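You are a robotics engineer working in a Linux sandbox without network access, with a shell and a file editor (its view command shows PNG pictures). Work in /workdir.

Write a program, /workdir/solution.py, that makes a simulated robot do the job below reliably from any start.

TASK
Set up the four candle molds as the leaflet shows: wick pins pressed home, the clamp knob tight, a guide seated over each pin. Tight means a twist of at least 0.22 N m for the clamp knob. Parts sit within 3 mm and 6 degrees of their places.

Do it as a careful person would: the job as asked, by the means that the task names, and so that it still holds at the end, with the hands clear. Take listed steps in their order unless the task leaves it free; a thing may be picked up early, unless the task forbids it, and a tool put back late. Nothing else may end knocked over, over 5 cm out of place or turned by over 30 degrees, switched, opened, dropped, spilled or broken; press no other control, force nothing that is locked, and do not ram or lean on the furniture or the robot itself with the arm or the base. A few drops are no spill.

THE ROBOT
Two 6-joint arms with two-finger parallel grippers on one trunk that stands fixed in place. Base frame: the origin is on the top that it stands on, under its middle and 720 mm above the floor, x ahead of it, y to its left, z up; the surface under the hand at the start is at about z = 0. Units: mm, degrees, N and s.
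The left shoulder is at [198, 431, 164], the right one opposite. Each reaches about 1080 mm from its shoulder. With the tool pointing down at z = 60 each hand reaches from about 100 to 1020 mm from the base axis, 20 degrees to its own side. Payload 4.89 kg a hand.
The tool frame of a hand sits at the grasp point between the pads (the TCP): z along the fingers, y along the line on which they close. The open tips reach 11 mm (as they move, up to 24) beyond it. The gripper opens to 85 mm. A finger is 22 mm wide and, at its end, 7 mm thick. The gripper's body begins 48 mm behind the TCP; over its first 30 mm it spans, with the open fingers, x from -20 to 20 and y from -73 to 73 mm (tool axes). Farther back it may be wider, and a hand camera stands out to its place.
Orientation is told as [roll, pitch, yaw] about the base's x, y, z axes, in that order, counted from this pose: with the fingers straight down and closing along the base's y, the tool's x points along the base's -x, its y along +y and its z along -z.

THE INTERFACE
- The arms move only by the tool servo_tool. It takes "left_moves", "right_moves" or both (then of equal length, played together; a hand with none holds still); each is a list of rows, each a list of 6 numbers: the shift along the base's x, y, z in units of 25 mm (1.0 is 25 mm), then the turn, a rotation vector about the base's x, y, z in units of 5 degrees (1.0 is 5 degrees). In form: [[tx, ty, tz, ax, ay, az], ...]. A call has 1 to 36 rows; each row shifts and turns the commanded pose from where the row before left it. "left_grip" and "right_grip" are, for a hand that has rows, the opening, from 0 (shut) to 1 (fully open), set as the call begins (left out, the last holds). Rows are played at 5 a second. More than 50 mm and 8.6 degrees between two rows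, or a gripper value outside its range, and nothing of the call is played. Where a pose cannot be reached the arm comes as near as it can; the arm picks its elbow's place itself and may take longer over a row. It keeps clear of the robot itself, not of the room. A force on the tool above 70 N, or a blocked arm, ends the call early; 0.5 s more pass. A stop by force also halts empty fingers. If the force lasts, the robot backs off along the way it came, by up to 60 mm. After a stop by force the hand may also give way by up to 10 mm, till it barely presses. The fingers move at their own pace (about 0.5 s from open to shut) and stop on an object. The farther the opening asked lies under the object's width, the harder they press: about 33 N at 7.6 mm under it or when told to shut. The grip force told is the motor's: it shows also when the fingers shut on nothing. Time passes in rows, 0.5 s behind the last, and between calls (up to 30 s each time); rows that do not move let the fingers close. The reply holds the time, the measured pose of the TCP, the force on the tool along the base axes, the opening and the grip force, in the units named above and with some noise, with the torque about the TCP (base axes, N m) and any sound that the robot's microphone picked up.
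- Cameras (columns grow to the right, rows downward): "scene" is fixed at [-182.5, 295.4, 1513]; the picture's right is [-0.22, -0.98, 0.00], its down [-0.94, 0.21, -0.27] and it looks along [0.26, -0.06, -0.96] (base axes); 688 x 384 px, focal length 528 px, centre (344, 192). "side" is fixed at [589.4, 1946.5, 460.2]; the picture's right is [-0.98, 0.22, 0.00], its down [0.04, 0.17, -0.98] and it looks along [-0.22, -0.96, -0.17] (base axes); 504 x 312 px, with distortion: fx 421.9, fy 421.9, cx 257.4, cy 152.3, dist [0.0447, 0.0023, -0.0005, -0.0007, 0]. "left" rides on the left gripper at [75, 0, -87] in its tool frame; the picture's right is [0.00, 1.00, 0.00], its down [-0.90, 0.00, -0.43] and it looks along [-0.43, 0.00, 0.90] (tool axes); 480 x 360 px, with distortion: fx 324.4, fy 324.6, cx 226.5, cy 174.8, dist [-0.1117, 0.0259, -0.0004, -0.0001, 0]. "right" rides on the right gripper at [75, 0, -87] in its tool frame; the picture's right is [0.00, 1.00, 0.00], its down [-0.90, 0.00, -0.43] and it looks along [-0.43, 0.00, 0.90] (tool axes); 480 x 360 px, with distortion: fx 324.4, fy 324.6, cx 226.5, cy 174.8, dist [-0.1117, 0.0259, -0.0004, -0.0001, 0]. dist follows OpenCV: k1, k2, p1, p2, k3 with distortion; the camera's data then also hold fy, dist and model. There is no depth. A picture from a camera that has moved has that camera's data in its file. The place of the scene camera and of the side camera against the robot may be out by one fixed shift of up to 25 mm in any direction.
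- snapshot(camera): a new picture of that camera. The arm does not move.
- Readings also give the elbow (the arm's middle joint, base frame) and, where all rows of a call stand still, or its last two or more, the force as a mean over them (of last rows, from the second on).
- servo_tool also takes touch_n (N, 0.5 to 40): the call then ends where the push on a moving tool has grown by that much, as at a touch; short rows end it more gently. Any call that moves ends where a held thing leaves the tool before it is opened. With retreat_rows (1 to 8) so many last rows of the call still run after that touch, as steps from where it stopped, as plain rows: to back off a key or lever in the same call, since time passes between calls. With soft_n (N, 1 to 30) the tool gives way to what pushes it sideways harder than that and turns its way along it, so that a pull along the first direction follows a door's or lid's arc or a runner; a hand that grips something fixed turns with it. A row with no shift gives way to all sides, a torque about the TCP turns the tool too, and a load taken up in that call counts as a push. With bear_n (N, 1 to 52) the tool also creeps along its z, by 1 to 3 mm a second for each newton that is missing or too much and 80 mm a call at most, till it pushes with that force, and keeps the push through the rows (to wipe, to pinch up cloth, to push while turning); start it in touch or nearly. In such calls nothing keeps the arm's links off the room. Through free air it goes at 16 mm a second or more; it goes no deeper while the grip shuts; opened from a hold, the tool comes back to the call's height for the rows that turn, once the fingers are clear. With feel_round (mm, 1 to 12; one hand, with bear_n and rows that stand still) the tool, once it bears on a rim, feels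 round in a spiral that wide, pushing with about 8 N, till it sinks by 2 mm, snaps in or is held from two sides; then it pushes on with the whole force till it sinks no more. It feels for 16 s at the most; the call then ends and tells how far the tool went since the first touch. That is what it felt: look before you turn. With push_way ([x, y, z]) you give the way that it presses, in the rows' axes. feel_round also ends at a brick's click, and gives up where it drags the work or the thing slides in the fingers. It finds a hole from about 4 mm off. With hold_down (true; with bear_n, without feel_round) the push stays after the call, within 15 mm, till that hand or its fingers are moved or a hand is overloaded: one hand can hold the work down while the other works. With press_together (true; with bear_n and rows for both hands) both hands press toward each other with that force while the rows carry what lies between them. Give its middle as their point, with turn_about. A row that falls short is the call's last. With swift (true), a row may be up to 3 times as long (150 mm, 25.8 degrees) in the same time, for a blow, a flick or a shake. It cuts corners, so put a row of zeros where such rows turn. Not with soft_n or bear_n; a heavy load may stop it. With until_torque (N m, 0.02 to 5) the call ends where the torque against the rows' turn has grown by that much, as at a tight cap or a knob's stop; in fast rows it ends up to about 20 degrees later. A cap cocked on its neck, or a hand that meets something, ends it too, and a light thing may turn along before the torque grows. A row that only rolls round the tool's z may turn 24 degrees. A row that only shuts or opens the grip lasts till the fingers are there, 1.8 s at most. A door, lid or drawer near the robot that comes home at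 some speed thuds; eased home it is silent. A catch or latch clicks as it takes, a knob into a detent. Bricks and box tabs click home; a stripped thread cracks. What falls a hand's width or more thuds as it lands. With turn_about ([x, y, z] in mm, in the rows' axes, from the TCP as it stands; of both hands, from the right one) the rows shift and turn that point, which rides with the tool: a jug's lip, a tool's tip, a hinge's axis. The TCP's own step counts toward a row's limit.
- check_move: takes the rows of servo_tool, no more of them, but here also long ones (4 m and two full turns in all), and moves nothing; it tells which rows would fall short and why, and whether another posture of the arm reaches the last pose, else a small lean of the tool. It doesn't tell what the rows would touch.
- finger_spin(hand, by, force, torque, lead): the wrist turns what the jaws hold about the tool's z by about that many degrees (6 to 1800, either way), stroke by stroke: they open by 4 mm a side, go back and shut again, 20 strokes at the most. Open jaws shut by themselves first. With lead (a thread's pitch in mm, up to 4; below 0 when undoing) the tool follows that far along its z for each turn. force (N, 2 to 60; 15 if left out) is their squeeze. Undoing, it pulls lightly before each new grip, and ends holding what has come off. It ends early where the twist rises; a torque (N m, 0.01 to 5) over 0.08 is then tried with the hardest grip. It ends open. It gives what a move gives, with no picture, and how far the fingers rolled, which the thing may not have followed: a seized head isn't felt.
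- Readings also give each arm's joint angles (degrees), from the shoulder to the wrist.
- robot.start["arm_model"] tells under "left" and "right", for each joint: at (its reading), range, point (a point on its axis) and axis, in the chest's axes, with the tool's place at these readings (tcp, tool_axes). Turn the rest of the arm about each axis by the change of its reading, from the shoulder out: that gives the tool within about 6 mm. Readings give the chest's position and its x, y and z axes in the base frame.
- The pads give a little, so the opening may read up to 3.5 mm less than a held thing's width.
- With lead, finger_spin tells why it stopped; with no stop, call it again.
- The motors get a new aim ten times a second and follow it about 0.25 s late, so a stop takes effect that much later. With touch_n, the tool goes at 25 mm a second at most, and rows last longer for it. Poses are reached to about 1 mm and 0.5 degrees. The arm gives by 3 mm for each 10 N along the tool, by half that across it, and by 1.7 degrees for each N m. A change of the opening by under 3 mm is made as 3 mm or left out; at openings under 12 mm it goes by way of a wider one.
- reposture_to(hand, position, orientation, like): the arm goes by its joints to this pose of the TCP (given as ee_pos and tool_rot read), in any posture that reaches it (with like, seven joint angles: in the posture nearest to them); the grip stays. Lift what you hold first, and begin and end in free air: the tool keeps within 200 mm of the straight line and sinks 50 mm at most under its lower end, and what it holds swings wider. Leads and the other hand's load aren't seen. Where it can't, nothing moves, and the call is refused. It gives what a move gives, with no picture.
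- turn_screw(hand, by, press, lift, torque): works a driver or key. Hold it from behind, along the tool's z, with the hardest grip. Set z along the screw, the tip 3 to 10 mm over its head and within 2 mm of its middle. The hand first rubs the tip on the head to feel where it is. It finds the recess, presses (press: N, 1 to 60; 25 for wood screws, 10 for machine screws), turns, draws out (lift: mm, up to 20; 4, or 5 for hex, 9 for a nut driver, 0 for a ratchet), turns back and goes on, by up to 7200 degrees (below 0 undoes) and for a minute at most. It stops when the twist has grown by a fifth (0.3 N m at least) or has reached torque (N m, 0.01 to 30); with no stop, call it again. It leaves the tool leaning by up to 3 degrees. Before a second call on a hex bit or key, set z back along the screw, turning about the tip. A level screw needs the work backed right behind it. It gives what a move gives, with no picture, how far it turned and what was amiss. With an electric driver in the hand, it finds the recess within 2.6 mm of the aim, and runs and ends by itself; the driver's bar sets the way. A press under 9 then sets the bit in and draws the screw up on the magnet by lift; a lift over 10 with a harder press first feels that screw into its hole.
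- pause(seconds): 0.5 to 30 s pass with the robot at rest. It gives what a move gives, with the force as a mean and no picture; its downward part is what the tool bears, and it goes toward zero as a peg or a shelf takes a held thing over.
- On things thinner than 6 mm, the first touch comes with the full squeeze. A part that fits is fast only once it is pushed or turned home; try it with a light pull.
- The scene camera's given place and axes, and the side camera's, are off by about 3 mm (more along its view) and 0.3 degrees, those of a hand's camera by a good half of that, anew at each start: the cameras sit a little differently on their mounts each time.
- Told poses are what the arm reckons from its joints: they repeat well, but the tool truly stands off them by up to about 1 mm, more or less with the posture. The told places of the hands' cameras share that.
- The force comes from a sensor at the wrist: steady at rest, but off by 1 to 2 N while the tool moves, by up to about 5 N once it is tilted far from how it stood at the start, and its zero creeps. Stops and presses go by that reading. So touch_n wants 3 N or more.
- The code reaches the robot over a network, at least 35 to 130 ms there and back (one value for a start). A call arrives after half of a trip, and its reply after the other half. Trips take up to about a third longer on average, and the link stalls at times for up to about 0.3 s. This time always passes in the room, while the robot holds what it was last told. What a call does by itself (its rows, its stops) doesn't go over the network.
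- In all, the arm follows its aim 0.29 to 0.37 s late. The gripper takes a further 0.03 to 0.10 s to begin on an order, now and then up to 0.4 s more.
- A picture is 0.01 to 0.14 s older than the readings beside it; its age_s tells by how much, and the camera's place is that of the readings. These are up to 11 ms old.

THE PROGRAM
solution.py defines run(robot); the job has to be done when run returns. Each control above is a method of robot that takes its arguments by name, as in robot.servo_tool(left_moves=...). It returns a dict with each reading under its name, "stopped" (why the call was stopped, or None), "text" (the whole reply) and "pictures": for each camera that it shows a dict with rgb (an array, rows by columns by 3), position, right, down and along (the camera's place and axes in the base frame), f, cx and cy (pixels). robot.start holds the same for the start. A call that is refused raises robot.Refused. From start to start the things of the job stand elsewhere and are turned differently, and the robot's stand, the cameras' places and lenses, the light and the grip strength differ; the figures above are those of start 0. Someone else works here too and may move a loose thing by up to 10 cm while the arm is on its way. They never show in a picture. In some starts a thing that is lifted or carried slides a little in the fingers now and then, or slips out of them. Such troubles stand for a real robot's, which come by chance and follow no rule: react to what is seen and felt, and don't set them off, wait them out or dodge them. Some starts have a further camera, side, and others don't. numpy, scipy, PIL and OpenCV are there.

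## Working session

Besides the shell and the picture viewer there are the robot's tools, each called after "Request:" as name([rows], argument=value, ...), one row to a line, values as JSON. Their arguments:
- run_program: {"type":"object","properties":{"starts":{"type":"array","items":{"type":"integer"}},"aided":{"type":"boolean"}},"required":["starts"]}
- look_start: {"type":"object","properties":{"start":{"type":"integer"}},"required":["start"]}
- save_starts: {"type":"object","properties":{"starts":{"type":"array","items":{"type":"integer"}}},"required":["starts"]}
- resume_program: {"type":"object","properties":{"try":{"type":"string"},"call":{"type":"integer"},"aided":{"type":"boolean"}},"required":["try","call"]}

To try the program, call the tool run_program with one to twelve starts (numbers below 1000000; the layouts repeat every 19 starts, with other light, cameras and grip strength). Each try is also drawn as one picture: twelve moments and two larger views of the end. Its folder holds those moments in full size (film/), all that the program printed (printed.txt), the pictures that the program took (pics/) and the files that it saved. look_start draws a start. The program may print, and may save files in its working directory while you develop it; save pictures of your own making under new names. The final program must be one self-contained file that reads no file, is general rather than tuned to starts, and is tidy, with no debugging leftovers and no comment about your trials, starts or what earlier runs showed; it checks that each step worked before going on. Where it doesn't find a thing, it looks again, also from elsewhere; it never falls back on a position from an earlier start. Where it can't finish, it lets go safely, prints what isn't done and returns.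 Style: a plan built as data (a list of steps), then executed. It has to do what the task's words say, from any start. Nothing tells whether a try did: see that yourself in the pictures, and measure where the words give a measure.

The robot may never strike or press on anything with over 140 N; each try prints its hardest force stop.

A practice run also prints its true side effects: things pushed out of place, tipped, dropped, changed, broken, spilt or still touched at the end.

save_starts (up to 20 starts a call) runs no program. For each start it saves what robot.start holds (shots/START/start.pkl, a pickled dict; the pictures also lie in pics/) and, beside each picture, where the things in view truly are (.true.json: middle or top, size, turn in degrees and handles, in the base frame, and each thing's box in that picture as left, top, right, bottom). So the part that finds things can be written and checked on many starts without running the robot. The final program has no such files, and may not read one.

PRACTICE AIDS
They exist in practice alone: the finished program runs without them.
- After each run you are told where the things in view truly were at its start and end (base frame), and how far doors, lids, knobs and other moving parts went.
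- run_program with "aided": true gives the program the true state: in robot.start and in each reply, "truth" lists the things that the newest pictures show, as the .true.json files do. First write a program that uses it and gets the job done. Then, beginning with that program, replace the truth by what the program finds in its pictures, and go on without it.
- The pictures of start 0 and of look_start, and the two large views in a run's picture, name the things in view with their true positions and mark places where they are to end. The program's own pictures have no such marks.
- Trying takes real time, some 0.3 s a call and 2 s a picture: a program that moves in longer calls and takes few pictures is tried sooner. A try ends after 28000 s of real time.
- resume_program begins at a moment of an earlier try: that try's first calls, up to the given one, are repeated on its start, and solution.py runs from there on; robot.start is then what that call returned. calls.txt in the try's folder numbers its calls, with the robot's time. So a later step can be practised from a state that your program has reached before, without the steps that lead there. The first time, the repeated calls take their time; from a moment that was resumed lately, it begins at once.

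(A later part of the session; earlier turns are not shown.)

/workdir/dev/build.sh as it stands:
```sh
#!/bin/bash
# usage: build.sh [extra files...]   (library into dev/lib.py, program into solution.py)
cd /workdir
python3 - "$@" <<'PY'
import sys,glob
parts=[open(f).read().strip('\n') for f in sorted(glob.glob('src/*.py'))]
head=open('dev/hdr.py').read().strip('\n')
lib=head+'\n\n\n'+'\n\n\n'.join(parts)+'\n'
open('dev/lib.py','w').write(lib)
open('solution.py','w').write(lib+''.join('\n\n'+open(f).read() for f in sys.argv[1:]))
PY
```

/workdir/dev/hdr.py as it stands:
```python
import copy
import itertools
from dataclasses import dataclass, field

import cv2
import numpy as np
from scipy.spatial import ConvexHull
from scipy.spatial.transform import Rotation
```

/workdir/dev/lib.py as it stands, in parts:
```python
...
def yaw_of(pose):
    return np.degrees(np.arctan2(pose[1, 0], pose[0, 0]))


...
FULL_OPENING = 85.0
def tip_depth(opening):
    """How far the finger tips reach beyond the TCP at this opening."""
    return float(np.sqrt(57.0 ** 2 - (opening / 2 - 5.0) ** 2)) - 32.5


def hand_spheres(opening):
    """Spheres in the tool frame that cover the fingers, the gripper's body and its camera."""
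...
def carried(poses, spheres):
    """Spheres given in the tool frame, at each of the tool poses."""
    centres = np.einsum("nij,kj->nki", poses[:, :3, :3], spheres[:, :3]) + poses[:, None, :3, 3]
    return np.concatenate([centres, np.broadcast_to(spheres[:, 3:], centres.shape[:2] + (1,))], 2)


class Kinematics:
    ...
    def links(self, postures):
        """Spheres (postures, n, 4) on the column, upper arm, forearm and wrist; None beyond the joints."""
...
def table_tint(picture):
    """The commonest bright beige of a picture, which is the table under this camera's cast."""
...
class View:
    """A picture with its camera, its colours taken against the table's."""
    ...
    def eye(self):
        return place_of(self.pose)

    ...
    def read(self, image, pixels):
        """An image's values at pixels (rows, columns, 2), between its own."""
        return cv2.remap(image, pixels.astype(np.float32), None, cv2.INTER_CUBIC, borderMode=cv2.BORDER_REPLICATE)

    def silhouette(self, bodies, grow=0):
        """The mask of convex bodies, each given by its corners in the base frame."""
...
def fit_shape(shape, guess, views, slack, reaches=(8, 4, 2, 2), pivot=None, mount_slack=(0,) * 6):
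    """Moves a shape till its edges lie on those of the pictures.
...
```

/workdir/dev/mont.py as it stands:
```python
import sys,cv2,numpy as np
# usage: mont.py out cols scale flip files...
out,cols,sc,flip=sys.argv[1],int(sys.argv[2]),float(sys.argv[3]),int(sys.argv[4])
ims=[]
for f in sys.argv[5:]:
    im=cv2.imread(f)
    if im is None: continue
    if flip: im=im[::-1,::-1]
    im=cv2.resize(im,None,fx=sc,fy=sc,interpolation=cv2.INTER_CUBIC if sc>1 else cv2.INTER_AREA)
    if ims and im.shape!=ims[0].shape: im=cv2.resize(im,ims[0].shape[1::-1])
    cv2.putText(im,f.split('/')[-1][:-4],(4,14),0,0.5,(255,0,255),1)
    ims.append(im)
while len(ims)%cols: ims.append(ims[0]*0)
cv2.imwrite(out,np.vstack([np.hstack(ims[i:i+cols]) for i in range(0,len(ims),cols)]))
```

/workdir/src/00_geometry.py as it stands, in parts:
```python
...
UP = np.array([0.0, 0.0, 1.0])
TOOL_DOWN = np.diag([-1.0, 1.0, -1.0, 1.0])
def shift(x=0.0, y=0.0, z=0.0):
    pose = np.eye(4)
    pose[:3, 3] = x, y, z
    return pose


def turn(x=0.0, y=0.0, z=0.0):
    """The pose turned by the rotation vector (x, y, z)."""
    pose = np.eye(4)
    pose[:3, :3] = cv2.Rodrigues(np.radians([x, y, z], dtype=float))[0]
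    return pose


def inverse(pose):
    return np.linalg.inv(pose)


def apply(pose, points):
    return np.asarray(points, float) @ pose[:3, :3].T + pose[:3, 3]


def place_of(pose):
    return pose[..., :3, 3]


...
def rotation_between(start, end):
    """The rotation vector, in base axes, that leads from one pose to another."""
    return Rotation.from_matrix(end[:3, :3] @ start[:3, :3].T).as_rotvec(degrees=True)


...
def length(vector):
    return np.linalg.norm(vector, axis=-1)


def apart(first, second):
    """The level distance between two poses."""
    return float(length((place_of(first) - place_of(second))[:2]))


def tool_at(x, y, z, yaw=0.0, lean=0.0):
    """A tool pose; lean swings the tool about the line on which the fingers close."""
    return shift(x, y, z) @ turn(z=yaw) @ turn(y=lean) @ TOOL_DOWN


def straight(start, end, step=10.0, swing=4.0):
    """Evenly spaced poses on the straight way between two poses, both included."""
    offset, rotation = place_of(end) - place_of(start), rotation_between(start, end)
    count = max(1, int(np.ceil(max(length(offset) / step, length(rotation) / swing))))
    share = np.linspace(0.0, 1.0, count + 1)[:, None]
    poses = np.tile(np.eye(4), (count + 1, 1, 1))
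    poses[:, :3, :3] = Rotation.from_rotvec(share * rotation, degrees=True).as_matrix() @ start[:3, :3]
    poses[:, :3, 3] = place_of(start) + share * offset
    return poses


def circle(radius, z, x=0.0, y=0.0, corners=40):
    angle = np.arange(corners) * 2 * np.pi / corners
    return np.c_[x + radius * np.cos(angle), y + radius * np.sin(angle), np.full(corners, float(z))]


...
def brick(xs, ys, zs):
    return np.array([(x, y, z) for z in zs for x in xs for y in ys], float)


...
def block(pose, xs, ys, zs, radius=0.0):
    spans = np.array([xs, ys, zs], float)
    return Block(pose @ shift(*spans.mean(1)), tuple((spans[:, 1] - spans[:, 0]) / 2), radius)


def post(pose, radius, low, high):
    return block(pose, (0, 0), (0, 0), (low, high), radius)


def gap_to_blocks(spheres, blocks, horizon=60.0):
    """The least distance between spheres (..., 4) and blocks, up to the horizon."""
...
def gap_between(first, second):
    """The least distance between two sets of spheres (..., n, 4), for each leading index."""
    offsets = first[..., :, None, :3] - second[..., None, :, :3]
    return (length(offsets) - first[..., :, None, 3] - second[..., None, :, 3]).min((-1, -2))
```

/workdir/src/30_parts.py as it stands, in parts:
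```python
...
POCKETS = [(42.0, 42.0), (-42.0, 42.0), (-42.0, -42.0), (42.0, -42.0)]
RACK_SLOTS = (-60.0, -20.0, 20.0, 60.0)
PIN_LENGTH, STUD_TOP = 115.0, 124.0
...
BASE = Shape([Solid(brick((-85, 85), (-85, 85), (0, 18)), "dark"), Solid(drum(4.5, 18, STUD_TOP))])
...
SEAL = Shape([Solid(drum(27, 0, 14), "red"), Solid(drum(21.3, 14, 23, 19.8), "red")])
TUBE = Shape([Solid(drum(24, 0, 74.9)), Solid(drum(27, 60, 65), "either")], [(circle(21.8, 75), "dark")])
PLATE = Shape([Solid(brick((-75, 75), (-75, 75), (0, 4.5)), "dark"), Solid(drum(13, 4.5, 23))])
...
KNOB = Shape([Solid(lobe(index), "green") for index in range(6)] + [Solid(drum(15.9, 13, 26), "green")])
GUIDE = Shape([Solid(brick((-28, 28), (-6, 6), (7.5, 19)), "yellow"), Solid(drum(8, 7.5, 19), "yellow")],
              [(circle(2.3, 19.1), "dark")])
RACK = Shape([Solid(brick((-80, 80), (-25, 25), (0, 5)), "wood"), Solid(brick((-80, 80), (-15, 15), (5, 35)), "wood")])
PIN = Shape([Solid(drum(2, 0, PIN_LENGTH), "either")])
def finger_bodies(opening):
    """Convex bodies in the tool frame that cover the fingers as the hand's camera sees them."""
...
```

```bash
cd /workdir; python3 - <<'EOF'
import re
s=open('src/00_geometry.py').read()
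a=s.index('def straight'); b=s.index('def circle')
s=s[:a]+'''def straight(start, end):
    """A leg: the function that gives the poses at shares of the way, here of the straight one."""
    offset, rotation = place_of(end) - place_of(start), rotation_between(start, end)

    def leg(shares):
        poses = np.tile(np.eye(4), (len(shares), 1, 1))
        poses[:, :3, :3] = Rotation.from_rotvec(np.outer(shares, rotation), degrees=True).as_matrix() @ start[:3, :3]
        poses[:, :3, 3] = place_of(start) + np.outer(shares, offset)
        return poses
    return leg


def along(leg, step, swing, eased=False):
    """Poses on a leg, both ends included, no more than step and swing apart."""
    probe = leg(np.linspace(0.0, 1.0, 13))
    cosines = (np.einsum("nij,nij->n", probe[1:, :3, :3], probe[:-1, :3, :3]) - 1) / 2
    effort = 12 * max(length(np.diff(place_of(probe), axis=0)).max() / step,
                      np.degrees(np.arccos(np.clip(cosines.min(), -1, 1))) / swing)
    shares = np.linspace(0.0, 1.0, max(1, int(np.ceil(effort * (1.5 if eased else 1.0)))) + 1)
    return leg(shares * shares * (3 - 2 * shares) if eased else shares)


'''+s[b:]
open('src/00_geometry.py','w').write(s)
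EOF
cat >> src/30_parts.py <<'EOF'


@dataclass(frozen=True, eq=False)
class Kind:
    name: str
    shape: Shape
    boxes: tuple            # the room it takes: (xs, ys, zs, radius) each
    period: float = 0.0     # the turn about z after which it looks the same; 0 if it is round

    def blocks(self, pose):
        return [block(pose, *box) for box in self.boxes]

    def spheres(self, pose):
        """Small spheres that fill it, at this pose."""
        points = []
        for xs, ys, zs, radius in self.boxes:
            spans = np.array([xs, ys, zs], float) + np.outer((radius, radius, 0), (-1, 1))
            grid = brick(*(np.linspace(low, high, 2 + int((high - low) / 20)) for low, high in spans))
            if radius:
                grid[:, :2] *= np.minimum(1, radius / np.maximum(length(grid[:, :2]), 1e-6))[:, None]
            points.append(grid)
        points = apply(pose, np.vstack(points))
        return np.c_[points, np.zeros(len(points))]


def round_box(radius, low, high):
    return (0, 0), (0, 0), (low, high), radius


def square_box(x, y, low, high):
    return (-x, x), (-y, y), (low, high), 0


base = Kind("mold base", BASE, (square_box(85, 85, 0, 18), round_box(4.5, 18, STUD_TOP)), 90)
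rack = Kind("pin rack", RACK, (square_box(80, 25, 0, 5), square_box(80, 15, 5, 35)), 180)
seal = Kind("rubber seal", SEAL, (round_box(27, 0, 14), round_box(21.3, 14, 23)))
pin = Kind("wick pin", PIN, (round_box(2, 0, PIN_LENGTH),))
tube = Kind("mold tube", TUBE, (round_box(24, 0, 75), round_box(27, 60, 65)))
plate = Kind("clamp plate", PLATE, (square_box(75, 75, 0, 5), round_box(13, 5, 23)), 90)
knob = Kind("clamp knob", KNOB, (round_box(18.6, 13, 26), round_box(11, 0, 13)), 60)
guide = Kind("pin guide", GUIDE, (square_box(28, 8, 0, 19),), 180)


@dataclass(eq=False)
class Thing:
    kind: Kind
    pose: np.ndarray
    state: str = "loose"    # loose, held or fitted
EOF
cat > src/40_arms.py <<'EOF'
# ---------------------------------------------------------------------------
# Moving one arm, and finding ways for it that keep clear of everything.
# ---------------------------------------------------------------------------

MAST = [post(np.eye(4), 48, 0, 60), block(np.eye(4), (-90, 65), (-25, 25), (70, 108)),
        block(shift(z=100) @ turn(y=-15), (-36, 36), (-36, 36), (0, 1000))]
CRUISE_FLOOR = 150.0        # nothing of a travelling hand or its load hangs lower
SELF_GAP = 41.0             # the arm keeps this far from its own column and upper arm


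class Trouble(Exception):
    """A step did not go as it should."""


class Arm:
    def __init__(self, robot, name):
        self.robot, self.name = robot, name
        first_axis = robot.start["arm_model"][name]["point"][0]
        self.kinematics = Kinematics(np.add(first_axis, robot.start["chest position"]))
        self.note(robot.start)
        self.aim = self.pose
        self.tint = table_tint(robot.start["pictures"][name])
        self.mount = np.eye(4)      # the correction of its camera's told place
        self.held = None            # the thing in its fingers
        self.grip = np.eye(4)       # that thing's pose in the tool frame

    def note(self, reply):
        def reading(key):
            return np.array(reply[f"{self.name}_{key}"], float)
        self.pose = shift(*reading("ee_pos"))
        self.pose[:3, :3] = Rotation.from_euler("xyz", reading("tool_rot"), degrees=True).as_matrix()
        self.pose = self.pose @ TOOL_DOWN
        self.opening = float(reading("grip_width"))
        self.force = reading("mean force" if f"{self.name}_mean force" in reply else "ft_force")
        self.moment = reading("moment")
        self.reply = reply

    def play(self, poses, opening=None, **options):
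        """Sends the hand through the poses; returns why it was stopped, or None."""
        poses = list(poses)
        if opening is not None:
            options[f"{self.name}_grip"] = float(np.clip(opening / FULL_OPENING, 0.0, 1.0))
        for first in range(0, len(poses), 36):
            stretch = [self.aim] + poses[first:first + 36]
            rows = [np.r_[(place_of(end) - place_of(start)) / 25, rotation_between(start, end) / 5].round(5).tolist()
                    for start, end in zip(stretch, stretch[1:])]
            self.note(self.robot.servo_tool(**{f"{self.name}_moves": rows}, **options))
            self.aim = stretch[-1]
            if self.reply["stopped"]:
                self.aim = self.pose
                return self.reply["stopped"]
        return None

    def rest(self, rows=2, opening=None):
        self.play([self.aim] * rows, opening)

    def follow(self, legs, opening=None):
        """Runs along legs through free air, easing to a halt after each."""
        step, swing = (30.0, 6.0) if self.held else (42.0, 7.5)
        poses = []
        for leg in legs:
            stretch = along(leg, step, swing, eased=True)
            poses += [*stretch[1:], stretch[-1]]
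        stopped = self.play(poses + poses[-1:], opening)
        if stopped:
            raise Trouble(f"the {self.name} arm was stopped: {stopped}")

    def spheres(self, poses, opening, load=None):
        """Groups of spheres on the arm at tool poses; None if it can't take them all."""
        poses = np.reshape(poses, (-1, 4, 4))
        postures = self.kinematics.postures(poses)
        groups = self.kinematics.links(postures)
        if groups is None or (np.abs(np.diff(postures[:, 5])) > 180).any():
            return None
        groups["hand"] = carried(poses, hand_spheres(opening))
        groups["load"] = carried(poses, np.zeros((0, 4)) if load is None else load)
        return groups

    def load(self):
        return self.held.kind.spheres(self.grip) if self.held else None


class Space:
    """What one arm has to keep clear of, with its fingers at an opening and a load in them."""

    def __init__(self, arm, blocks, other=None, opening=None, load=None):
        self.arm, self.blocks, self.load = arm, blocks, load
        self.opening = arm.opening if opening is None else opening
        groups = other and other.spheres(other.pose, other.opening, other.load())
        self.other = np.concatenate(list(groups.values()), 1) if groups else None

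    def room(self, poses, near=False):
        """The room to spare at these poses. Near its work, the hand may come close and the load may touch."""
        groups = self.arm.spheres(poses, self.opening, self.load)
        if groups is None:
            return -np.inf
        hand, load = groups["hand"], groups["load"]
        front = np.concatenate([hand, groups["wrist"]], 1)
        limbs = np.concatenate([groups["upper arm"], groups["forearm"], groups["wrist"]], 1)
        trunk = np.concatenate([groups["column"], groups["upper arm"]], 1)
        tests = [lambda: (hand[..., 2] - hand[..., 3]).min() + 20,
                 lambda: gap_to_blocks(hand, self.blocks) - (2 if near else 14),
                 lambda: gap_to_blocks(limbs, self.blocks) - 8,
                 lambda: gap_to_blocks(np.concatenate([hand, limbs], 1), MAST) - 6,
                 lambda: gap_between(front, trunk).min() - SELF_GAP,
                 lambda: gap_between(groups["forearm"], groups["column"]).min() - SELF_GAP]
        if load.size:
            tests += [lambda: gap_between(load, trunk).min() - 8,
                      lambda: gap_to_blocks(load, MAST + ([] if near else self.blocks)) - (0 if near else 16)]
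        if self.other is not None:
            tests.append(lambda: gap_between(np.concatenate([hand, load, limbs], 1), self.other).min() - SELF_GAP)
        least = np.inf
        for test in tests:
            least = min(least, test())
            if least < 0:
                break
        return least

    def passable(self, leg, near=False):
        return self.room(along(leg, 10.0 if near else 16.0, 5.0), near) >= 0

    def swing(self, start, end):
        """The leg on which the arm's posture changes evenly."""
        first, last = self.arm.kinematics.postures(np.array([start, end]))
        return lambda shares: self.arm.kinematics.poses(first + np.outer(shares, last - first))

    def exits(self, pose):
        """Ways from a pose up to cruising height, each as its corner poses."""
        lowest = min((group[..., 2] - group[..., 3]).min() for group in
                     (carried(pose[None], spheres) for spheres in (hand_spheres(self.opening), self.load)
                      if spheres is not None))
        outward = (place_of(pose) - self.arm.kinematics.shoulder) * (1, 1, 0)
        back = -pose[:3, 2] / max(-pose[2, 2], 0.3)
        for extra in (0, 130, 250):
            rise = CRUISE_FLOOR + extra - lowest
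            if rise < 3:
                yield [pose]
                continue
            yield [pose, shift(z=rise) @ pose]
            for clear in (60, 100):
                if clear < rise:
                    middle = shift(*clear * back) @ pose
                    yield [pose, middle, shift(*outward * 90 / length(outward) + (rise - clear) * UP) @ middle]

    def open_exits(self, pose, most=3):
        ways = (way for way in self.exits(pose)
                if self.room(way[-1], near=len(way) == 1) >= 0
                and all(self.passable(straight(a, b), near=True) for a, b in zip(way, way[1:])))
        return list(itertools.islice(ways, most))

    def way(self, start, end):
        """Legs from one pose to another; None if no clear ones are found."""
        if apart(start, end) < 40 and length(rotation_between(start, end)) < 20:
            if self.passable(straight(start, end), near=True):
                return [straight(start, end)]
        kinematics = self.arm.kinematics
        pairs = sorted(itertools.product(self.open_exits(start), self.open_exits(end)),
                       key=lambda pair: pair[0][-1][2, 3] + pair[1][-1][2, 3])
        for detour in (None, (560, 420), (430, 520), (650, 520)):
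            for out, back in pairs:
                stations = [out[-1], back[-1]]
                if detour:
                    ends = kinematics.postures(np.array(stations))
                    ends[:, 1:5] = *detour, 0, 0
                    stations[1:1] = kinematics.poses(ends)
                swings = [self.swing(a, b) for a, b in zip(stations, stations[1:])]
                if all(self.passable(leg) for leg in swings):
                    return ([straight(a, b) for a, b in zip(out, out[1:])] + swings
                            + [straight(a, b) for a, b in zip(back[::-1], back[-2::-1])])
        return None
EOF
dev/build.sh; cat > dev/x0.py <<'EOF'
import pickle, time
KINDS={k.name:k for k in (base,rack,seal,pin,tube,plate,knob,guide)}
HEIGHT={'mold base':124,'pin rack':35,'rubber seal':23,'wick pin':115,'mold tube':75,'clamp plate':23,'clamp knob':26,'pin guide':19}
def desc(p):
    r=Rotation.from_matrix(p[:3,:3]).as_euler('xyz',degrees=True)
    return '(%.2f %.2f %.2f | %.2f %.2f %.2f)'%(*p[:3,3],*r)
def tdesc(p): return desc(p@TOOL_DOWN)
class X:
    def __init__(s,robot,things=()):
        s.robot=robot; s.L=Arm(robot,'left'); s.R=Arm(robot,'right'); s.things=list(things); s.n=0
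        s.fixed=[block(np.eye(4),(640,900),(-2000,2000),(0,135)),block(np.eye(4),(790,900),(-2000,2000),(0,1500)),block(shift(557,0,0)@turn(y=36),(0,30),(-450,450),(0,330))]
    def blocks(s,ignore=()):
        return s.fixed+[b for t in s.things if t.state!='held' and t not in ignore for b in t.kind.blocks(t.pose)]
    def space(s,a,ignore=(),opening=None):
        return Space(a,s.blocks(ignore),s.R if a is s.L else s.L,opening,a.load())
    def go(s,a,pose,ignore=(),opening=None):
        t=time.time(); w=s.space(a,ignore,opening).way(a.aim,pose)
        if w is None: raise Trouble('no way to '+tdesc(pose))
        t1=time.time(); a.follow(w,opening); s.say(a,'go %.2f %.2f'%(t1-t,time.time()-t1),pose)
    def say(s,a,what,goal=None):
        print(what,a.name,tdesc(a.pose),'' if goal is None else 'err '+str(np.round(place_of(a.pose)-place_of(goal),1)),'w',a.opening,'F',a.force,'M',a.moment,'t',a.reply['clock'],a.reply['stopped'] or '')
    def text(s,a):
        print('   |',' | '.join(l for l in a.reply['text'].split('\n') if not l.startswith(('left_','right_','chest','clock'))))
    def look(s,a,name=None):
        p=s.robot.snapshot(camera=a.name)['pictures'][a.name]
        v=View(p,a.tint,a.mount); v.blind=v.silhouette([apply(a.pose,b) for b in finger_bodies(a.opening)],5)
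        if name:
            cv2.imwrite(name+'.png',p['rgb'][:,:,::-1]); pickle.dump(dict(pictures={a.name:p},tool=a.pose,opening=a.opening,mount=a.mount,tint=a.tint,grip=a.grip),open(name+'.pkl','wb'))
        return v
    def move(s,a,pose,step=10,what='move',**kw):
        st=a.play(along(straight(a.aim,pose),step,4)[1:],**kw); s.say(a,what,pose)
        if st or kw: s.text(a)
        return st
def T(kind,x,y,z=0,yaw=0): return Thing(kind,shift(x,y,z)@turn(z=yaw))
def layout8():
    ts=[T(base,362.3,-0.3,0,178.7),T(plate,265,-448.6,0,23.5),T(rack,148.1,-145,0,-72.7),T(knob,475,-270)]
    ts+=[T(tube,*p) for p in [(274,140),(398,179),(314,273),(362,442)]]+[T(seal,*p) for p in [(106,160),(180,41),(179,282),(201,435)]]
    ts+=[T(guide,x,y,0,w) for x,y,w in [(330,-295,137),(312,-167,-117),(201,-46,168),(381,-214,142)]]
    ts+=[Thing(pin,ts[2].pose@shift(x,0,5)) for x in RACK_SLOTS]
    return ts
def setup8(robot):
    x=X(robot,layout8())
    x.L.mount=shift(-0.33,-0.46,-1.0)@turn(-.03,.03,-.05); x.R.mount=shift(-1.28,2.62,-3.11)@turn(.08,.03,.05)
    return x
EOF
cat > dev/e1.py <<'EOF'
def run(robot):
    x=setup8(robot); L,R=x.L,x.R
    B=x.things[0]
    x.go(R,tool_at(450,-480,380,0))
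    # touch heights with closed fingers
    x.go(L,tool_at(362+60,0,70,0),opening=0)
    L.rest(2); x.say(L,'rest')
    x.move(L,tool_at(362+60,0,30,0),1.5,touch_n=4); L.rest(3); x.say(L,'rest after touch')
    x.move(L,shift(z=20)@L.aim); L.rest(2); x.say(L,'rest',L.aim)
    p=B.pose@shift(42,42,0)
    x.go(L,tool_at(p[0,3],p[1,3],60,0)); x.move(L,tool_at(p[0,3],p[1,3],20,0),1.5,touch_n=4); L.rest(3); x.say(L,'rest after touch')
    x.move(L,shift(z=30)@L.aim); L.rest(2); x.say(L,'rest',L.aim)
    x.go(L,tool_at(300,360,45,0)); x.move(L,tool_at(300,360,10,0),1.5,touch_n=4); L.rest(3); x.say(L,'rest after touch')
    x.move(L,shift(z=30)@L.aim); L.rest(2); x.say(L,'rest',L.aim)
    for i in range(8):
        x.move(L,shift(0.3,0.2,0)@turn(z=0)@L.aim); 
    S=[t for t in x.things if t.kind is seal][1]
    x.go(L,tool_at(180,41,80,-135),opening=80)
    v=x.look(L,'s_hover'); f=fit_shape(SEAL,S.pose,[v],(10,10,0,0,0,0)); print('seal',desc(f.pose),f.match,f.seen); S.pose=f.pose
    g=tool_at(*place_of(S.pose)[:2],7.5+tip_depth(54),-135)
    x.go(L,g,[S]); v=x.look(L,'s_at'); f=fit_shape(SEAL,S.pose,[v],(10,10,0,0,0,0)); print('seal',desc(f.pose),f.match,f.seen)
    L.rest(4,44); x.say(L,'closed'); x.text(L); print(L.reply['left_finger_force'])
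    v=x.look(L,'s_closed'); f=fit_shape(SEAL,S.pose,[v],(10,10,0,0,0,0)); print('seal',desc(f.pose),f.match,f.seen)
    L.held=S; S.state='held'; L.grip=inverse(L.pose)@f.pose; print('grip',desc(L.grip))
    x.move(L,shift(z=40)@L.aim); L.rest(2); x.say(L,'lifted')
    v=x.look(L,'s_lift'); f=fit_shape(SEAL,L.pose@L.grip,[v],(3,3,3,3,3,0)); print('seal in hand',desc(inverse(L.pose)@f.pose),f.match,f.seen)
    tgt=B.pose@shift(42,-42,12)
    out=np.degrees(np.arctan2(tgt[1,3]-B.pose[1,3],tgt[0,3]-B.pose[0,3]))
    goal=tool_at(tgt[0,3],tgt[1,3],12-L.grip[2,3]*-1,out+180)
    goal=shift(*(place_of(tgt)-place_of(goal@L.grip)))@goal
    x.go(L,shift(z=15)@goal,[B]); v=x.look(L,'s_over')
    x.move(L,shift(z=-8)@goal,1.5,touch_n=5); L.rest(3); x.say(L,'rest'); print('seal at',desc(L.pose@L.grip))
    for n in (10,25,40):
        L.play([L.aim]*8,bear_n=n); x.say(L,'bear %d'%n); x.text(L); L.aim=L.pose; print('seal at',desc(L.pose@L.grip))
    v=x.look(L,'s_pressed')
    L.rest(2); x.say(L,'rest')
    L.rest(4,68); x.say(L,'open'); L.held=None; S.state='fitted'; S.pose=tgt
    x.move(L,shift(z=60)@L.aim); L.rest(2);x.say(L,'rest',L.aim); v=x.look(L,'s_done'); f=fit_shape(SEAL,S.pose,[v],(3,3,3,0,0,0)); print('seal',desc(f.pose),f.match,f.seen)
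EOF
dev/build.sh dev/x0.py dev/e1.py
```

```text
(no output)
```

Request:
run_program(starts=[8], aided=true)

```text
start 8: the program crashed; ended at 58 s after 26 calls; force stops 0; side effects: none; picture: runs/009_start8/film.png
truly, at the start (base frame, mm): mold base middle [362.0, 0.0, 62.0], turned 179.0 degrees; rubber seal middle [106.0, 160.0, 12.0], turned 137.0 degrees; mold tube middle [274.0, 140.0, 38.0], turned -97.0 degrees; pin guide middle [330.0, -295.0, 10.0], turned 137.0 degrees; rubber seal middle [180.0, 41.0, 12.0], turned 116.0 degrees; mold tube middle [398.0, 179.0, 38.0], turned -91.0 degrees; pin guide middle [312.0, -167.0, 10.0], turned -117.0 degrees; rubber seal middle [179.0, 282.0, 12.0], turned -110.0 degrees; mold tube middle [314.0, 273.0, 38.0], turned 155.0 degrees; pin guide middle [201.0, -46.0, 10.0], turned 168.0 degrees; rubber seal middle [201.0, 435.0, 12.0], turned -98.0 degrees; mold tube middle [362.0, 442.0, 38.0], turned 97.0 degrees; pin guide middle [381.0, -214.0, 10.0], turned 142.0 degrees; clamp plate middle [265.0, -448.0, 12.0], turned 23.0 degrees; wick pin middle [142.0, -126.0, 63.0], turned -73.0 degrees; wick pin middle [154.0, -164.0, 63.0], turned -73.0 degrees
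truly, at the end (base frame, mm): mold base middle [362.0, 0.0, 62.0], turned 179.0 degrees; rubber seal middle [106.0, 160.0, 12.0], turned 137.0 degrees; mold tube middle [274.0, 140.0, 38.0], turned -97.0 degrees; pin guide middle [330.0, -295.0, 10.0], turned 137.0 degrees; rubber seal middle [180.0, 41.0, 12.0], turned 116.0 degrees; mold tube middle [398.0, 179.0, 38.0], turned -91.0 degrees; pin guide middle [312.0, -167.0, 10.0], turned -117.0 degrees; rubber seal middle [179.0, 282.0, 12.0], turned -110.0 degrees; mold tube middle [314.0, 273.0, 38.0], turned 155.0 degrees; pin guide middle [201.0, -46.0, 10.0], turned 168.0 degrees; rubber seal middle [201.0, 435.0, 12.0], turned -98.0 degrees; mold tube middle [362.0, 442.0, 38.0], turned 97.0 degrees; pin guide middle [381.0, -214.0, 10.0], turned 142.0 degrees; clamp plate middle [265.0, -448.0, 12.0], turned 23.0 degrees; wick pin middle [142.0, -126.0, 63.0], turned -73.0 degrees; wick pin middle [154.0, -164.0, 63.0], turned -73.0 degrees
0.00 0.00 0.00) err [0.1 0.  0.5] w 0.0 F [-0.2  0.3  0.3] M [-0.04 -0.03 -0.02] t 29.0 
rest left (319.30 -41.10 66.00 | 0.00 0.00 0.00) err [0.1 0.1 0.3] w 0.0 F [-0.03  0.21  0.33] M [-0.03 -0.04 -0.01] t 30.2 
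go 0.11 9.03 left (299.50 359.90 45.00 | 0.00 0.00 0.00) err [-0.5 -0.1  0. ] w 0.0 F [0.22 0.4  1.29] M [-0.09  0.01  0.01] t 40.5 
move left (299.80 360.10 29.90 | 0.00 0.00 0.00) err [-0.2  0.1 19.9] w 0.0 F [0.1 0.5 1.1] M [-0.07  0.01  0.01] t 46.1 
   | left joints allow a turn about the tool's z of: [150.0, 0.0]
rest after touch left (299.80 360.10 29.90 | 0.00 0.00 0.00)  w 0.0 F [0.14 0.48 1.11] M [-0.08  0.    0.01] t 47.4 
move left (299.80 359.70 60.00 | 0.00 0.00 0.00) err [-0.2 -0.3 20. ] w 0.0 F [ 0.3  0.1 -0.2] M [ 0.01  0.03 -0.02] t 49.0 
rest left (299.80 359.80 59.90 | 0.00 0.00 0.00) err [-0.2 -0.2 19.9] w 0.0 F [ 0.35  0.12 -0.36] M [-0.01  0.   -0.02] t 50.1 
move left (299.90 359.80 59.90 | 0.00 0.00 0.00) err [-0.4 -0.4 19.9] w 0.0 F [ 0.4  0.1 -0.2] M [ 0.    0.05 -0.02] t 51.0 
move left (300.90 359.90 60.10 | 0.00 0.00 0.00) err [ 0.3 -0.5 20.1] w 0.0 F [0.1 0.3 0.5] M [-0.05  0.01 -0.01] t 52.0 
move left (300.90 359.90 60.00 | 0.00 0.00 0.00) err [-0.  -0.7 20. ] w 0.0 F [0.1 0.5 0.4] M [-0.08  0.01 -0.01] t 52.9 
move left (300.90 359.90 60.00 | 0.00 0.00 0.00) err [-0.3 -0.9 20. ] w 0.0 F [-0.2  0.5  0.4] M [-0.07 -0.03 -0.01] t 53.8 
move left (301.90 360.90 60.00 | 0.00 0.00 0.00) err [ 0.4 -0.1 20. ] w 0.0 F [0.5 0.1 0.6] M [-0.01  0.06 -0.01] t 54.8 
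move left (301.80 360.90 60.00 | 0.00 0.00 0.00) err [-0.  -0.3 20. ] w 0.0 F [0.4 0.2 0.5] M [-0.03  0.04  0.  ] t 55.7 
move left (301.80 360.90 60.00 | 0.00 0.00 0.00) err [-0.3 -0.5 20. ] w 0.0 F [0.6 0.4 0.8] M [-0.06  0.08  0.  ] t 56.6 
move left (303.00 360.90 60.10 | 0.00 0.00 0.00) err [ 0.6 -0.7 20.1] w 0.0 F [-0.3  0.4  0.8] M [-0.06 -0.05  0.  ] t 57.6 
Traceback (most recent call last):
  File "solution.py", line 850, in run
    x.go(L,tool_at(180,41,80,-135),opening=80)
    ~~~~^^^^^^^^^^^^^^^^^^^^^^^^^^^^^^^^^^^^^^
  File "solution.py", line 804, in go
    if w is None: raise Trouble('no way to '+tdesc(pose))
                  ^^^^^^^^^^^^^^^^^^^^^^^^^^^^^^^^^^^^^^^
<run_path>.Trouble: no way to (180.00 41.00 80.00 | 0.00 0.00 -135.00)
```

```bash
cd /workdir; head -20 runs/009_start8/printed.txt | cut -c1-220; cat runs/009_start8/calls.txt | head -12 | cut -c1-250
```

```text
go 0.04 1.96 right (449.70 -479.30 380.20 | 0.00 0.00 -0.10) err [-0.3  0.7  0.2] w 85.3 F [ 0.16  0.03 -0.1 ] M [0.02 0.07 0.01] t 3.0 
go 0.07 3.27 left (422.20 0.40 69.90 | 0.00 0.00 0.00) err [ 0.2  0.4 -0.1] w 0.0 F [-0.09  0.29  1.19] M [-0.08 -0.04  0.01] t 7.5 
rest left (422.20 0.40 70.00 | 0.00 0.00 0.00)  w 0.0 F [-0.42  0.55  1.57] M [-0.08 -0.1   0.02] t 8.7 
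move left (422.30 0.30 41.80 | 0.00 0.00 0.00) err [ 0.3  0.3 11.8] w 0.0 F [-0.4  0.2  1.4] M [-0.02 -0.06  0.03] t 13.6 stopped in row 21 (left hand): the force on the tool changed by as much as was asked; the commande
   | left joints allow a turn about the tool's z of: [210.0, -140.0] | stopped in row 21 (left hand): the force on the tool changed by as much as was asked; the commanded pose now lies on the row's line, as far along as 
rest after touch left (422.30 0.30 41.80 | 0.00 0.00 0.00)  w 0.0 F [-0.49  0.36  1.36] M [-0.05 -0.03  0.02] t 14.9 
move left (422.20 0.30 61.70 | 0.00 0.00 0.00) err [-0.1  0.  -0.1] w 0.0 F [ 0.1  0.3 -0.4] M [-0.03  0.   -0.01] t 16.3 
rest left (422.30 0.20 61.60 | 0.00 0.00 0.00) err [ 0.  -0.1 -0.2] w 0.0 F [-0.12  0.29 -0.29] M [-0.03 -0.03 -0.01] t 17.4 
go 0.08 3.61 left (319.20 -41.30 60.30 | 0.00 0.00 0.00) err [-0.2  0.   0.3] w 0.0 F [ 0.53 -0.13  0.85] M [0.04 0.11 0.01] t 22.0 
move left (319.20 -41.20 35.70 | 0.00 0.00 0.00) err [-0.2  0.1 15.7] w 0.0 F [ 0.1 -0.3  1.6] M [0.06 0.01 0.03] t 26.4 stopped in row 18 (left hand): the force on the tool changed by as much as was asked; the commanded
   | left joints allow a turn about the tool's z of: [220.0, -130.0] | stopped in row 18 (left hand): the force on the tool changed by as much as was asked; the commanded pose now lies on the row's line, as far along as 
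rest after touch left (319.20 -41.20 35.70 | 0.00 0.00 0.00)  w 0.0 F [ 0.1  -0.21  1.33] M [0.05 0.   0.02] t 27.7 
move left (319.30 -41.20 66.20 | 0.00 0.00 0.00) err [0.1 0.  0.5] w 0.0 F [-0.2  0.3  0.3] M [-0.04 -0.03 -0.02] t 29.0 
rest left (319.30 -41.10 66.00 | 0.00 0.00 0.00) err [0.1 0.1 0.3] w 0.0 F [-0.03  0.21  0.33] M [-0.03 -0.04 -0.01] t 30.2 
go 0.11 9.03 left (299.50 359.90 45.00 | 0.00 0.00 0.00) err [-0.5 -0.1  0. ] w 0.0 F [0.22 0.4  1.29] M [-0.09  0.01  0.01] t 40.5 
move left (299.80 360.10 29.90 | 0.00 0.00 0.00) err [-0.2  0.1 19.9] w 0.0 F [0.1 0.5 1.1] M [-0.07  0.01  0.01] t 46.1 
   | left joints allow a turn about the tool's z of: [150.0, 0.0]
rest after touch left (299.80 360.10 29.90 | 0.00 0.00 0.00)  w 0.0 F [0.14 0.48 1.11] M [-0.08  0.    0.01] t 47.4 
move left (299.80 359.70 60.00 | 0.00 0.00 0.00) err [-0.2 -0.3 20. ] w 0.0 F [ 0.3  0.1 -0.2] M [ 0.01  0.03 -0.02] t 49.0 
rest left (299.80 359.80 59.90 | 0.00 0.00 0.00) err [-0.2 -0.2 19.9] w 0.0 F [ 0.35  0.12 -0.36] M [-0.01  0.   -0.02] t 50.1 
1 3.0 s servo_tool
2 7.5 s servo_tool
3 8.7 s servo_tool
4 13.6 s servo_tool
5 14.9 s servo_tool
6 16.3 s servo_tool
7 17.4 s servo_tool
8 22.0 s servo_tool
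9 26.4 s servo_tool
10 27.7 s servo_tool
11 29.0 s servo_tool
12 30.2 s servo_tool
```

```bash
cd /workdir; grep -m1 -o "the commanded pose now.*" runs/009_start8/printed.txt | head -1;  grep -o "as far along as.*" runs/009_start8/printed.txt | head -2; python3 - <<'EOF'
s=open('src/40_arms.py').read()
s=s.replace('''        pairs = sorted(itertools.product(self.open_exits(start), self.open_exits(end)),
''','''        exits = self.open_exits(start) or [next(self.exits(start))]
        pairs = sorted(itertools.product(exits, self.open_exits(end)),
''')
s=s.replace('''            if self.reply["stopped"]:
                self.aim = self.pose
''','''            if self.reply["stopped"] or length(place_of(self.aim) - place_of(self.pose)) > 4:
                self.aim = self.pose
            if self.reply["stopped"]:
''')
open('src/40_arms.py','w').write(s)
s=open('dev/e1.py').read()
a=s.index("    # touch heights"); b=s.index("    S=[t for")
open('dev/e1.py','w').write(s[:a]+s[b:])
s=open('dev/x0.py').read()
s=s.replace("a.reply['stopped'] or '')","(a.reply['stopped'] or '')[:40])")
s=s.replace("l.startswith(('left_','right_','chest','clock'))","l.startswith(('left_','right_','chest','clock','left joints allow','right joints allow'))")
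open('dev/x0.py','w').write(s)
EOF
dev/build.sh dev/x0.py dev/e1.py
```

```text
the commanded pose now lies on the row's line, as far along as the tool got
as far along as the tool got
as far along as the tool got
```

Request:
run_program(starts=[8], aided=true)

```text
start 8: the program ran to its end; ended at 46 s after 24 calls; force stops 0; side effects: none; picture: runs/010_start8/film.png
truly, at the start (base frame, mm): mold base middle [362.0, 0.0, 62.0], turned 179.0 degrees; rubber seal middle [106.0, 160.0, 12.0], turned 137.0 degrees; mold tube middle [274.0, 140.0, 38.0], turned -97.0 degrees; pin guide middle [330.0, -295.0, 10.0], turned 137.0 degrees; rubber seal middle [180.0, 41.0, 12.0], turned 116.0 degrees; mold tube middle [398.0, 179.0, 38.0], turned -91.0 degrees; pin guide middle [312.0, -167.0, 10.0], turned -117.0 degrees; rubber seal middle [179.0, 282.0, 12.0], turned -110.0 degrees; mold tube middle [314.0, 273.0, 38.0], turned 155.0 degrees; pin guide middle [201.0, -46.0, 10.0], turned 168.0 degrees; rubber seal middle [201.0, 435.0, 12.0], turned -98.0 degrees; mold tube middle [362.0, 442.0, 38.0], turned 97.0 degrees; pin guide middle [381.0, -214.0, 10.0], turned 142.0 degrees; clamp plate middle [265.0, -448.0, 12.0], turned 23.0 degrees; wick pin middle [142.0, -126.0, 63.0], turned -73.0 degrees; wick pin middle [154.0, -164.0, 63.0], turned -73.0 degrees
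truly, at the end (base frame, mm): mold base middle [362.0, 0.0, 62.0], turned 179.0 degrees; rubber seal middle [106.0, 160.0, 12.0], turned 137.0 degrees; mold tube middle [274.0, 140.0, 38.0], turned -97.0 degrees; pin guide middle [330.0, -295.0, 10.0], turned 137.0 degrees; rubber seal middle [321.0, 43.0, 24.0], turned -159.0 degrees; mold tube middle [398.0, 179.0, 38.0], turned -91.0 degrees; pin guide middle [312.0, -167.0, 10.0], turned -117.0 degrees; rubber seal middle [179.0, 282.0, 12.0], turned -110.0 degrees; mold tube middle [314.0, 273.0, 38.0], turned 155.0 degrees; pin guide middle [201.0, -46.0, 10.0], turned 168.0 degrees; rubber seal middle [201.0, 435.0, 12.0], turned -98.0 degrees; mold tube middle [362.0, 442.0, 38.0], turned 97.0 degrees; pin guide middle [381.0, -214.0, 10.0], turned 142.0 degrees; clamp plate middle [265.0, -448.0, 12.0], turned 23.0 degrees; wick pin middle [142.0, -126.0, 63.0], turned -73.0 degrees; wick pin middle [154.0, -164.0, 63.0], turned -73.0 degrees
02  0.02] t 10.4 
seal (180.30 40.77 0.00 | 0.00 0.00 0.00) 1.0 1.0
go 0.01 1.03 left (180.40 41.10 27.90 | -0.20 0.00 -134.90) err [0.1 0.3 0.3] w 80.5 F [ 0.77 -0.66  0.61] M [0.06 0.08 0.03] t 12.1 
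seal (179.96 40.61 0.00 | 0.00 0.00 0.00) 0.9343065693430657 1.0
closed left (180.10 41.10 28.70 | -0.10 0.00 -134.90)  w 48.1 F [-0.21  0.65  3.23] M [0.03 0.02 0.01] t 14.2 
   | 
15.6
seal (180.77 39.91 0.00 | 0.00 0.00 0.00) 0.5977011494252874 0.635036496350365
grip (-0.37 1.37 28.70 | 179.93 0.07 45.10)
move left (179.70 41.40 67.70 | -0.20 0.00 -134.90) err [-0.6  0.6  0.1] w 48.1 F [-0.6 -0.2  0. ] M [ 0.03 -0.09 -0.01] t 16.1 
lifted left (179.80 41.40 67.50 | -0.20 0.00 -134.90)  w 48.1 F [-0.41 -0.42 -0.02] M [ 0.11 -0.07 -0.01] t 17.2 
seal in hand (-2.39 0.75 31.06 | 178.78 0.69 45.09) 0.8625 0.6201550387596899
go 0.11 12.84 left (320.20 42.60 55.80 | 0.00 0.10 -46.40) err [0.2 0.6 0.1] w 48.1 F [ 0.27 -0.44  0.64] M [0.08 0.04 0.01] t 26.9 
move left (320.30 42.30 40.60 | 0.00 0.10 -46.40) err [0.3 0.3 7.9] w 48.1 F [ 0.7 -0.4  1.3] M [0.05 0.1  0.02] t 30.4 stopped in row 13 (left hand): the force
   | stopped in row 13 (left hand): the force on the tool changed by as much as was asked; the commanded pose now lies on the row's line, as far along as the tool got
rest left (320.20 42.30 40.60 | 0.00 0.10 -46.40)  w 48.1 F [ 0.96 -0.19  1.27] M [-0.01  0.15  0.03] t 31.7 
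seal at (321.41 43.01 11.90 | 0.00 -0.14 88.50)
bear 10 left (320.40 42.00 40.40 | 0.00 0.00 -46.30)  w 48.1 F [-0.85  0.98  8.81] M [0.05 0.18 0.04] t 34.0 
   | 
seal at (321.64 42.67 11.70 | -0.07 -0.07 88.60)
bear 25 left (321.10 41.40 39.60 | 0.10 -0.20 -46.40)  w 47.5 F [-1.59  1.68 22.02] M [-0.21  0.49 -0.05] t 36.4 
   | 
seal at (322.45 42.03 10.91 | -0.28 -0.00 88.50)
bear 40 left (321.60 41.20 39.20 | -0.10 -0.10 -46.40)  w 48.1 F [-4.3   4.03 37.15] M [ 1.12 -0.3  -0.23] t 38.7 
   | 
seal at (322.84 41.80 10.50 | -0.07 0.07 88.50)
rest left (321.80 40.80 39.20 | 0.00 0.00 -46.40)  w 48.1 F [-3.5   3.61 40.12] M [-0.61  1.54  0.16] t 40.0 
open left (321.70 41.00 39.30 | 0.00 0.10 -46.40)  w 68.0 F [0.07 0.22 0.72] M [-0.01  0.04 -0.01] t 42.3 
move left (319.50 42.90 84.50 | 0.00 0.10 -46.40) err [ -2.1   1.7 -14.7] w 68.0 F [-0.3 -0.1  0.8] M [ 0.02 -0.04 -0.02] t 44.4 
rest left (319.60 42.80 84.40 | 0.00 0.10 -46.40) err [ 0.1 -0.1 -0.1] w 68.0 F [-0.34 -0.19  0.92] M [ 0.01  0.   -0.01] t 45.5 
seal (322.36 41.58 11.13 | 0.00 0.00 178.70) 0.8165137614678899 1.0
```

```bash
cd /workdir; d=runs/010_start8; python3 dev/mont.py dev/a.png 3 1 0 $d/s_at.png $d/s_closed.png $d/s_lift.png $d/s_over.png $d/s_pressed.png $d/s_done.png; head -3 $d/printed.txt
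```

```text
go 0.04 2.27 right (449.70 -479.30 380.20 | 0.00 0.00 -0.10) err [-0.3  0.7  0.2] w 85.3 F [ 0.16  0.03 -0.1 ] M [0.02 0.07 0.01] t 3.0 
go 0.07 4.95 left (180.10 41.20 80.20 | -0.20 0.00 -134.90) err [0.1 0.2 0.2] w 80.5 F [-0.19 -0.39  0.73] M [ 0.   -0.02  0.02] t 10.4 
seal (180.30 40.77 0.00 | 0.00 0.00 0.00) 1.0 1.0
```

View /workdir/dev/a.png

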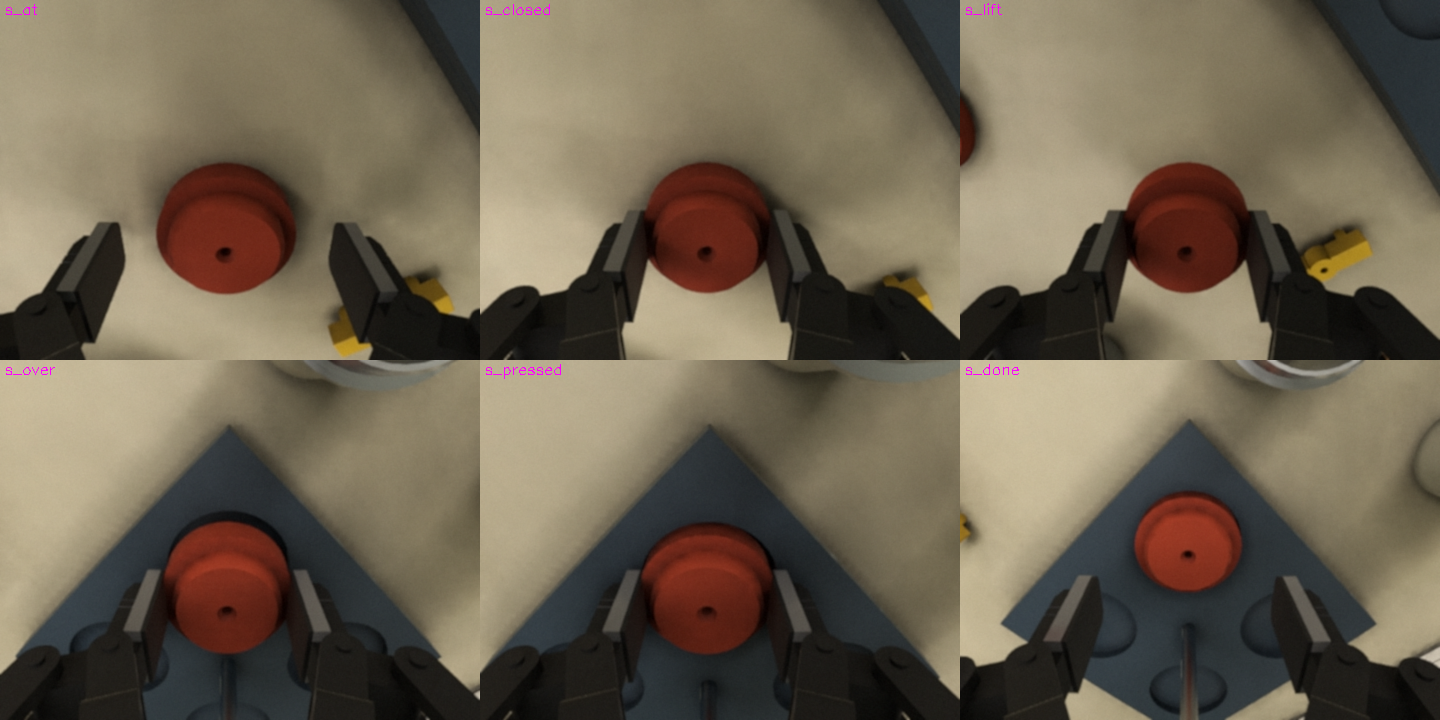

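```bash
cd /workdir; cat >> dev/x0.py <<'EOF'
class Resumed:
    def __init__(s,robot,n):
        s._r=robot; st=pickle.load(open(f'/workdir/shots/{n}/start.pkl','rb')); pics=st['pictures']; st.update(robot.start); st['pictures']=pics; s.start=st; s.Refused=robot.Refused
    def __getattr__(s,k): return getattr(s._r,k)
def pocket(B,i,z=12): return B.pose@shift(*POCKETS[i],z)
def inward(B,p): return np.degrees(np.arctan2(B.pose[1,3]-p[1,3],B.pose[0,3]-p[0,3]))
def bring(a,target,yaw):
    g=tool_at(0,0,0,yaw); return shift(*(place_of(target)-place_of(g@a.grip)))@g
EOF
cat > dev/e2.py <<'EOF'
def run(robot):
    robot=Resumed(robot,8)
    x=setup8(robot); L,R=x.L,x.R
    B=x.things[0]; K=x.things[2]
    S=[t for t in x.things if t.kind is seal][1]; S.pose=pocket(B,3); S.state='fitted'
    x.go(L,tool_at(450,520,380,0))
    P=[t for t in x.things if t.kind is pin][0]
    x.go(R,tool_at(*place_of(K.pose)[:2],190,17.3+90),opening=30); v=x.look(R,'p_rack0')
    x.go(R,tool_at(*place_of(K.pose)[:2],190,17.3)); v2=x.look(R,'p_rack1')
    f=fit_shape(RACK,K.pose,[v,v2],(10,10,0,0,0,5)); print('rack',desc(f.pose),f.match); K.pose=f.pose
    for t,s in zip([t for t in x.things if t.kind is pin],RACK_SLOTS):
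        t.pose=K.pose@shift(s,0,5)
        f=fit_shape(PIN,t.pose,[v,v2],(1,1,0,2,2,0),pivot=t.pose@shift(z=15)); print('pin',desc(inverse(t.pose)@f.pose),f.match,f.seen)
    yaw=yaw_of(K.pose)+180
    g=tool_at(*place_of(P.pose)[:2],76,yaw)
    x.go(R,shift(z=80)@g,[P]); x.look(R,'p_hover')
    x.move(R,g); R.rest(2); x.look(R,'p_at')
    R.rest(4,0); x.say(R,'closed'); x.text(R); print(R.reply['right_finger_force']); x.look(R,'p_closed')
    R.held=P; P.state='held'; R.grip=inverse(R.pose)@P.pose; print(desc(R.grip))
    x.move(R,shift(z=40)@R.aim,4); x.move(R,shift(z=100)@R.aim); R.rest(2); x.look(R,'p_lift')
    top=pocket(B,3,35)
    goal=bring(R,top,inward(B,top))
    x.go(R,shift(z=8)@goal,[B,S]); R.rest(2); v=x.look(R,'p_over'); f=fit_shape(SEAL,S.pose,[v],(3,3,0,0,0,0)); print('seal',desc(f.pose),f.match,f.seen)
    for i in range(16):
        x.move(R,shift(z=-2)@R.aim,2); R.rest(2); print('   tip',np.round(place_of(R.pose@R.grip),1),R.force)
        if R.force[2]>12: break
    x.look(R,'p_in')
    for i in range(14):
        x.move(R,shift(z=-1.5)@R.aim,2); x.text(R); R.rest(2); print('   tip',np.round(place_of(R.pose@R.grip),1),R.force)
        if R.force[2]>55: break
    x.look(R,'p_pressed')
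EOF
dev/build.sh dev/x0.py dev/e2.py
```

```text
(no output)
```

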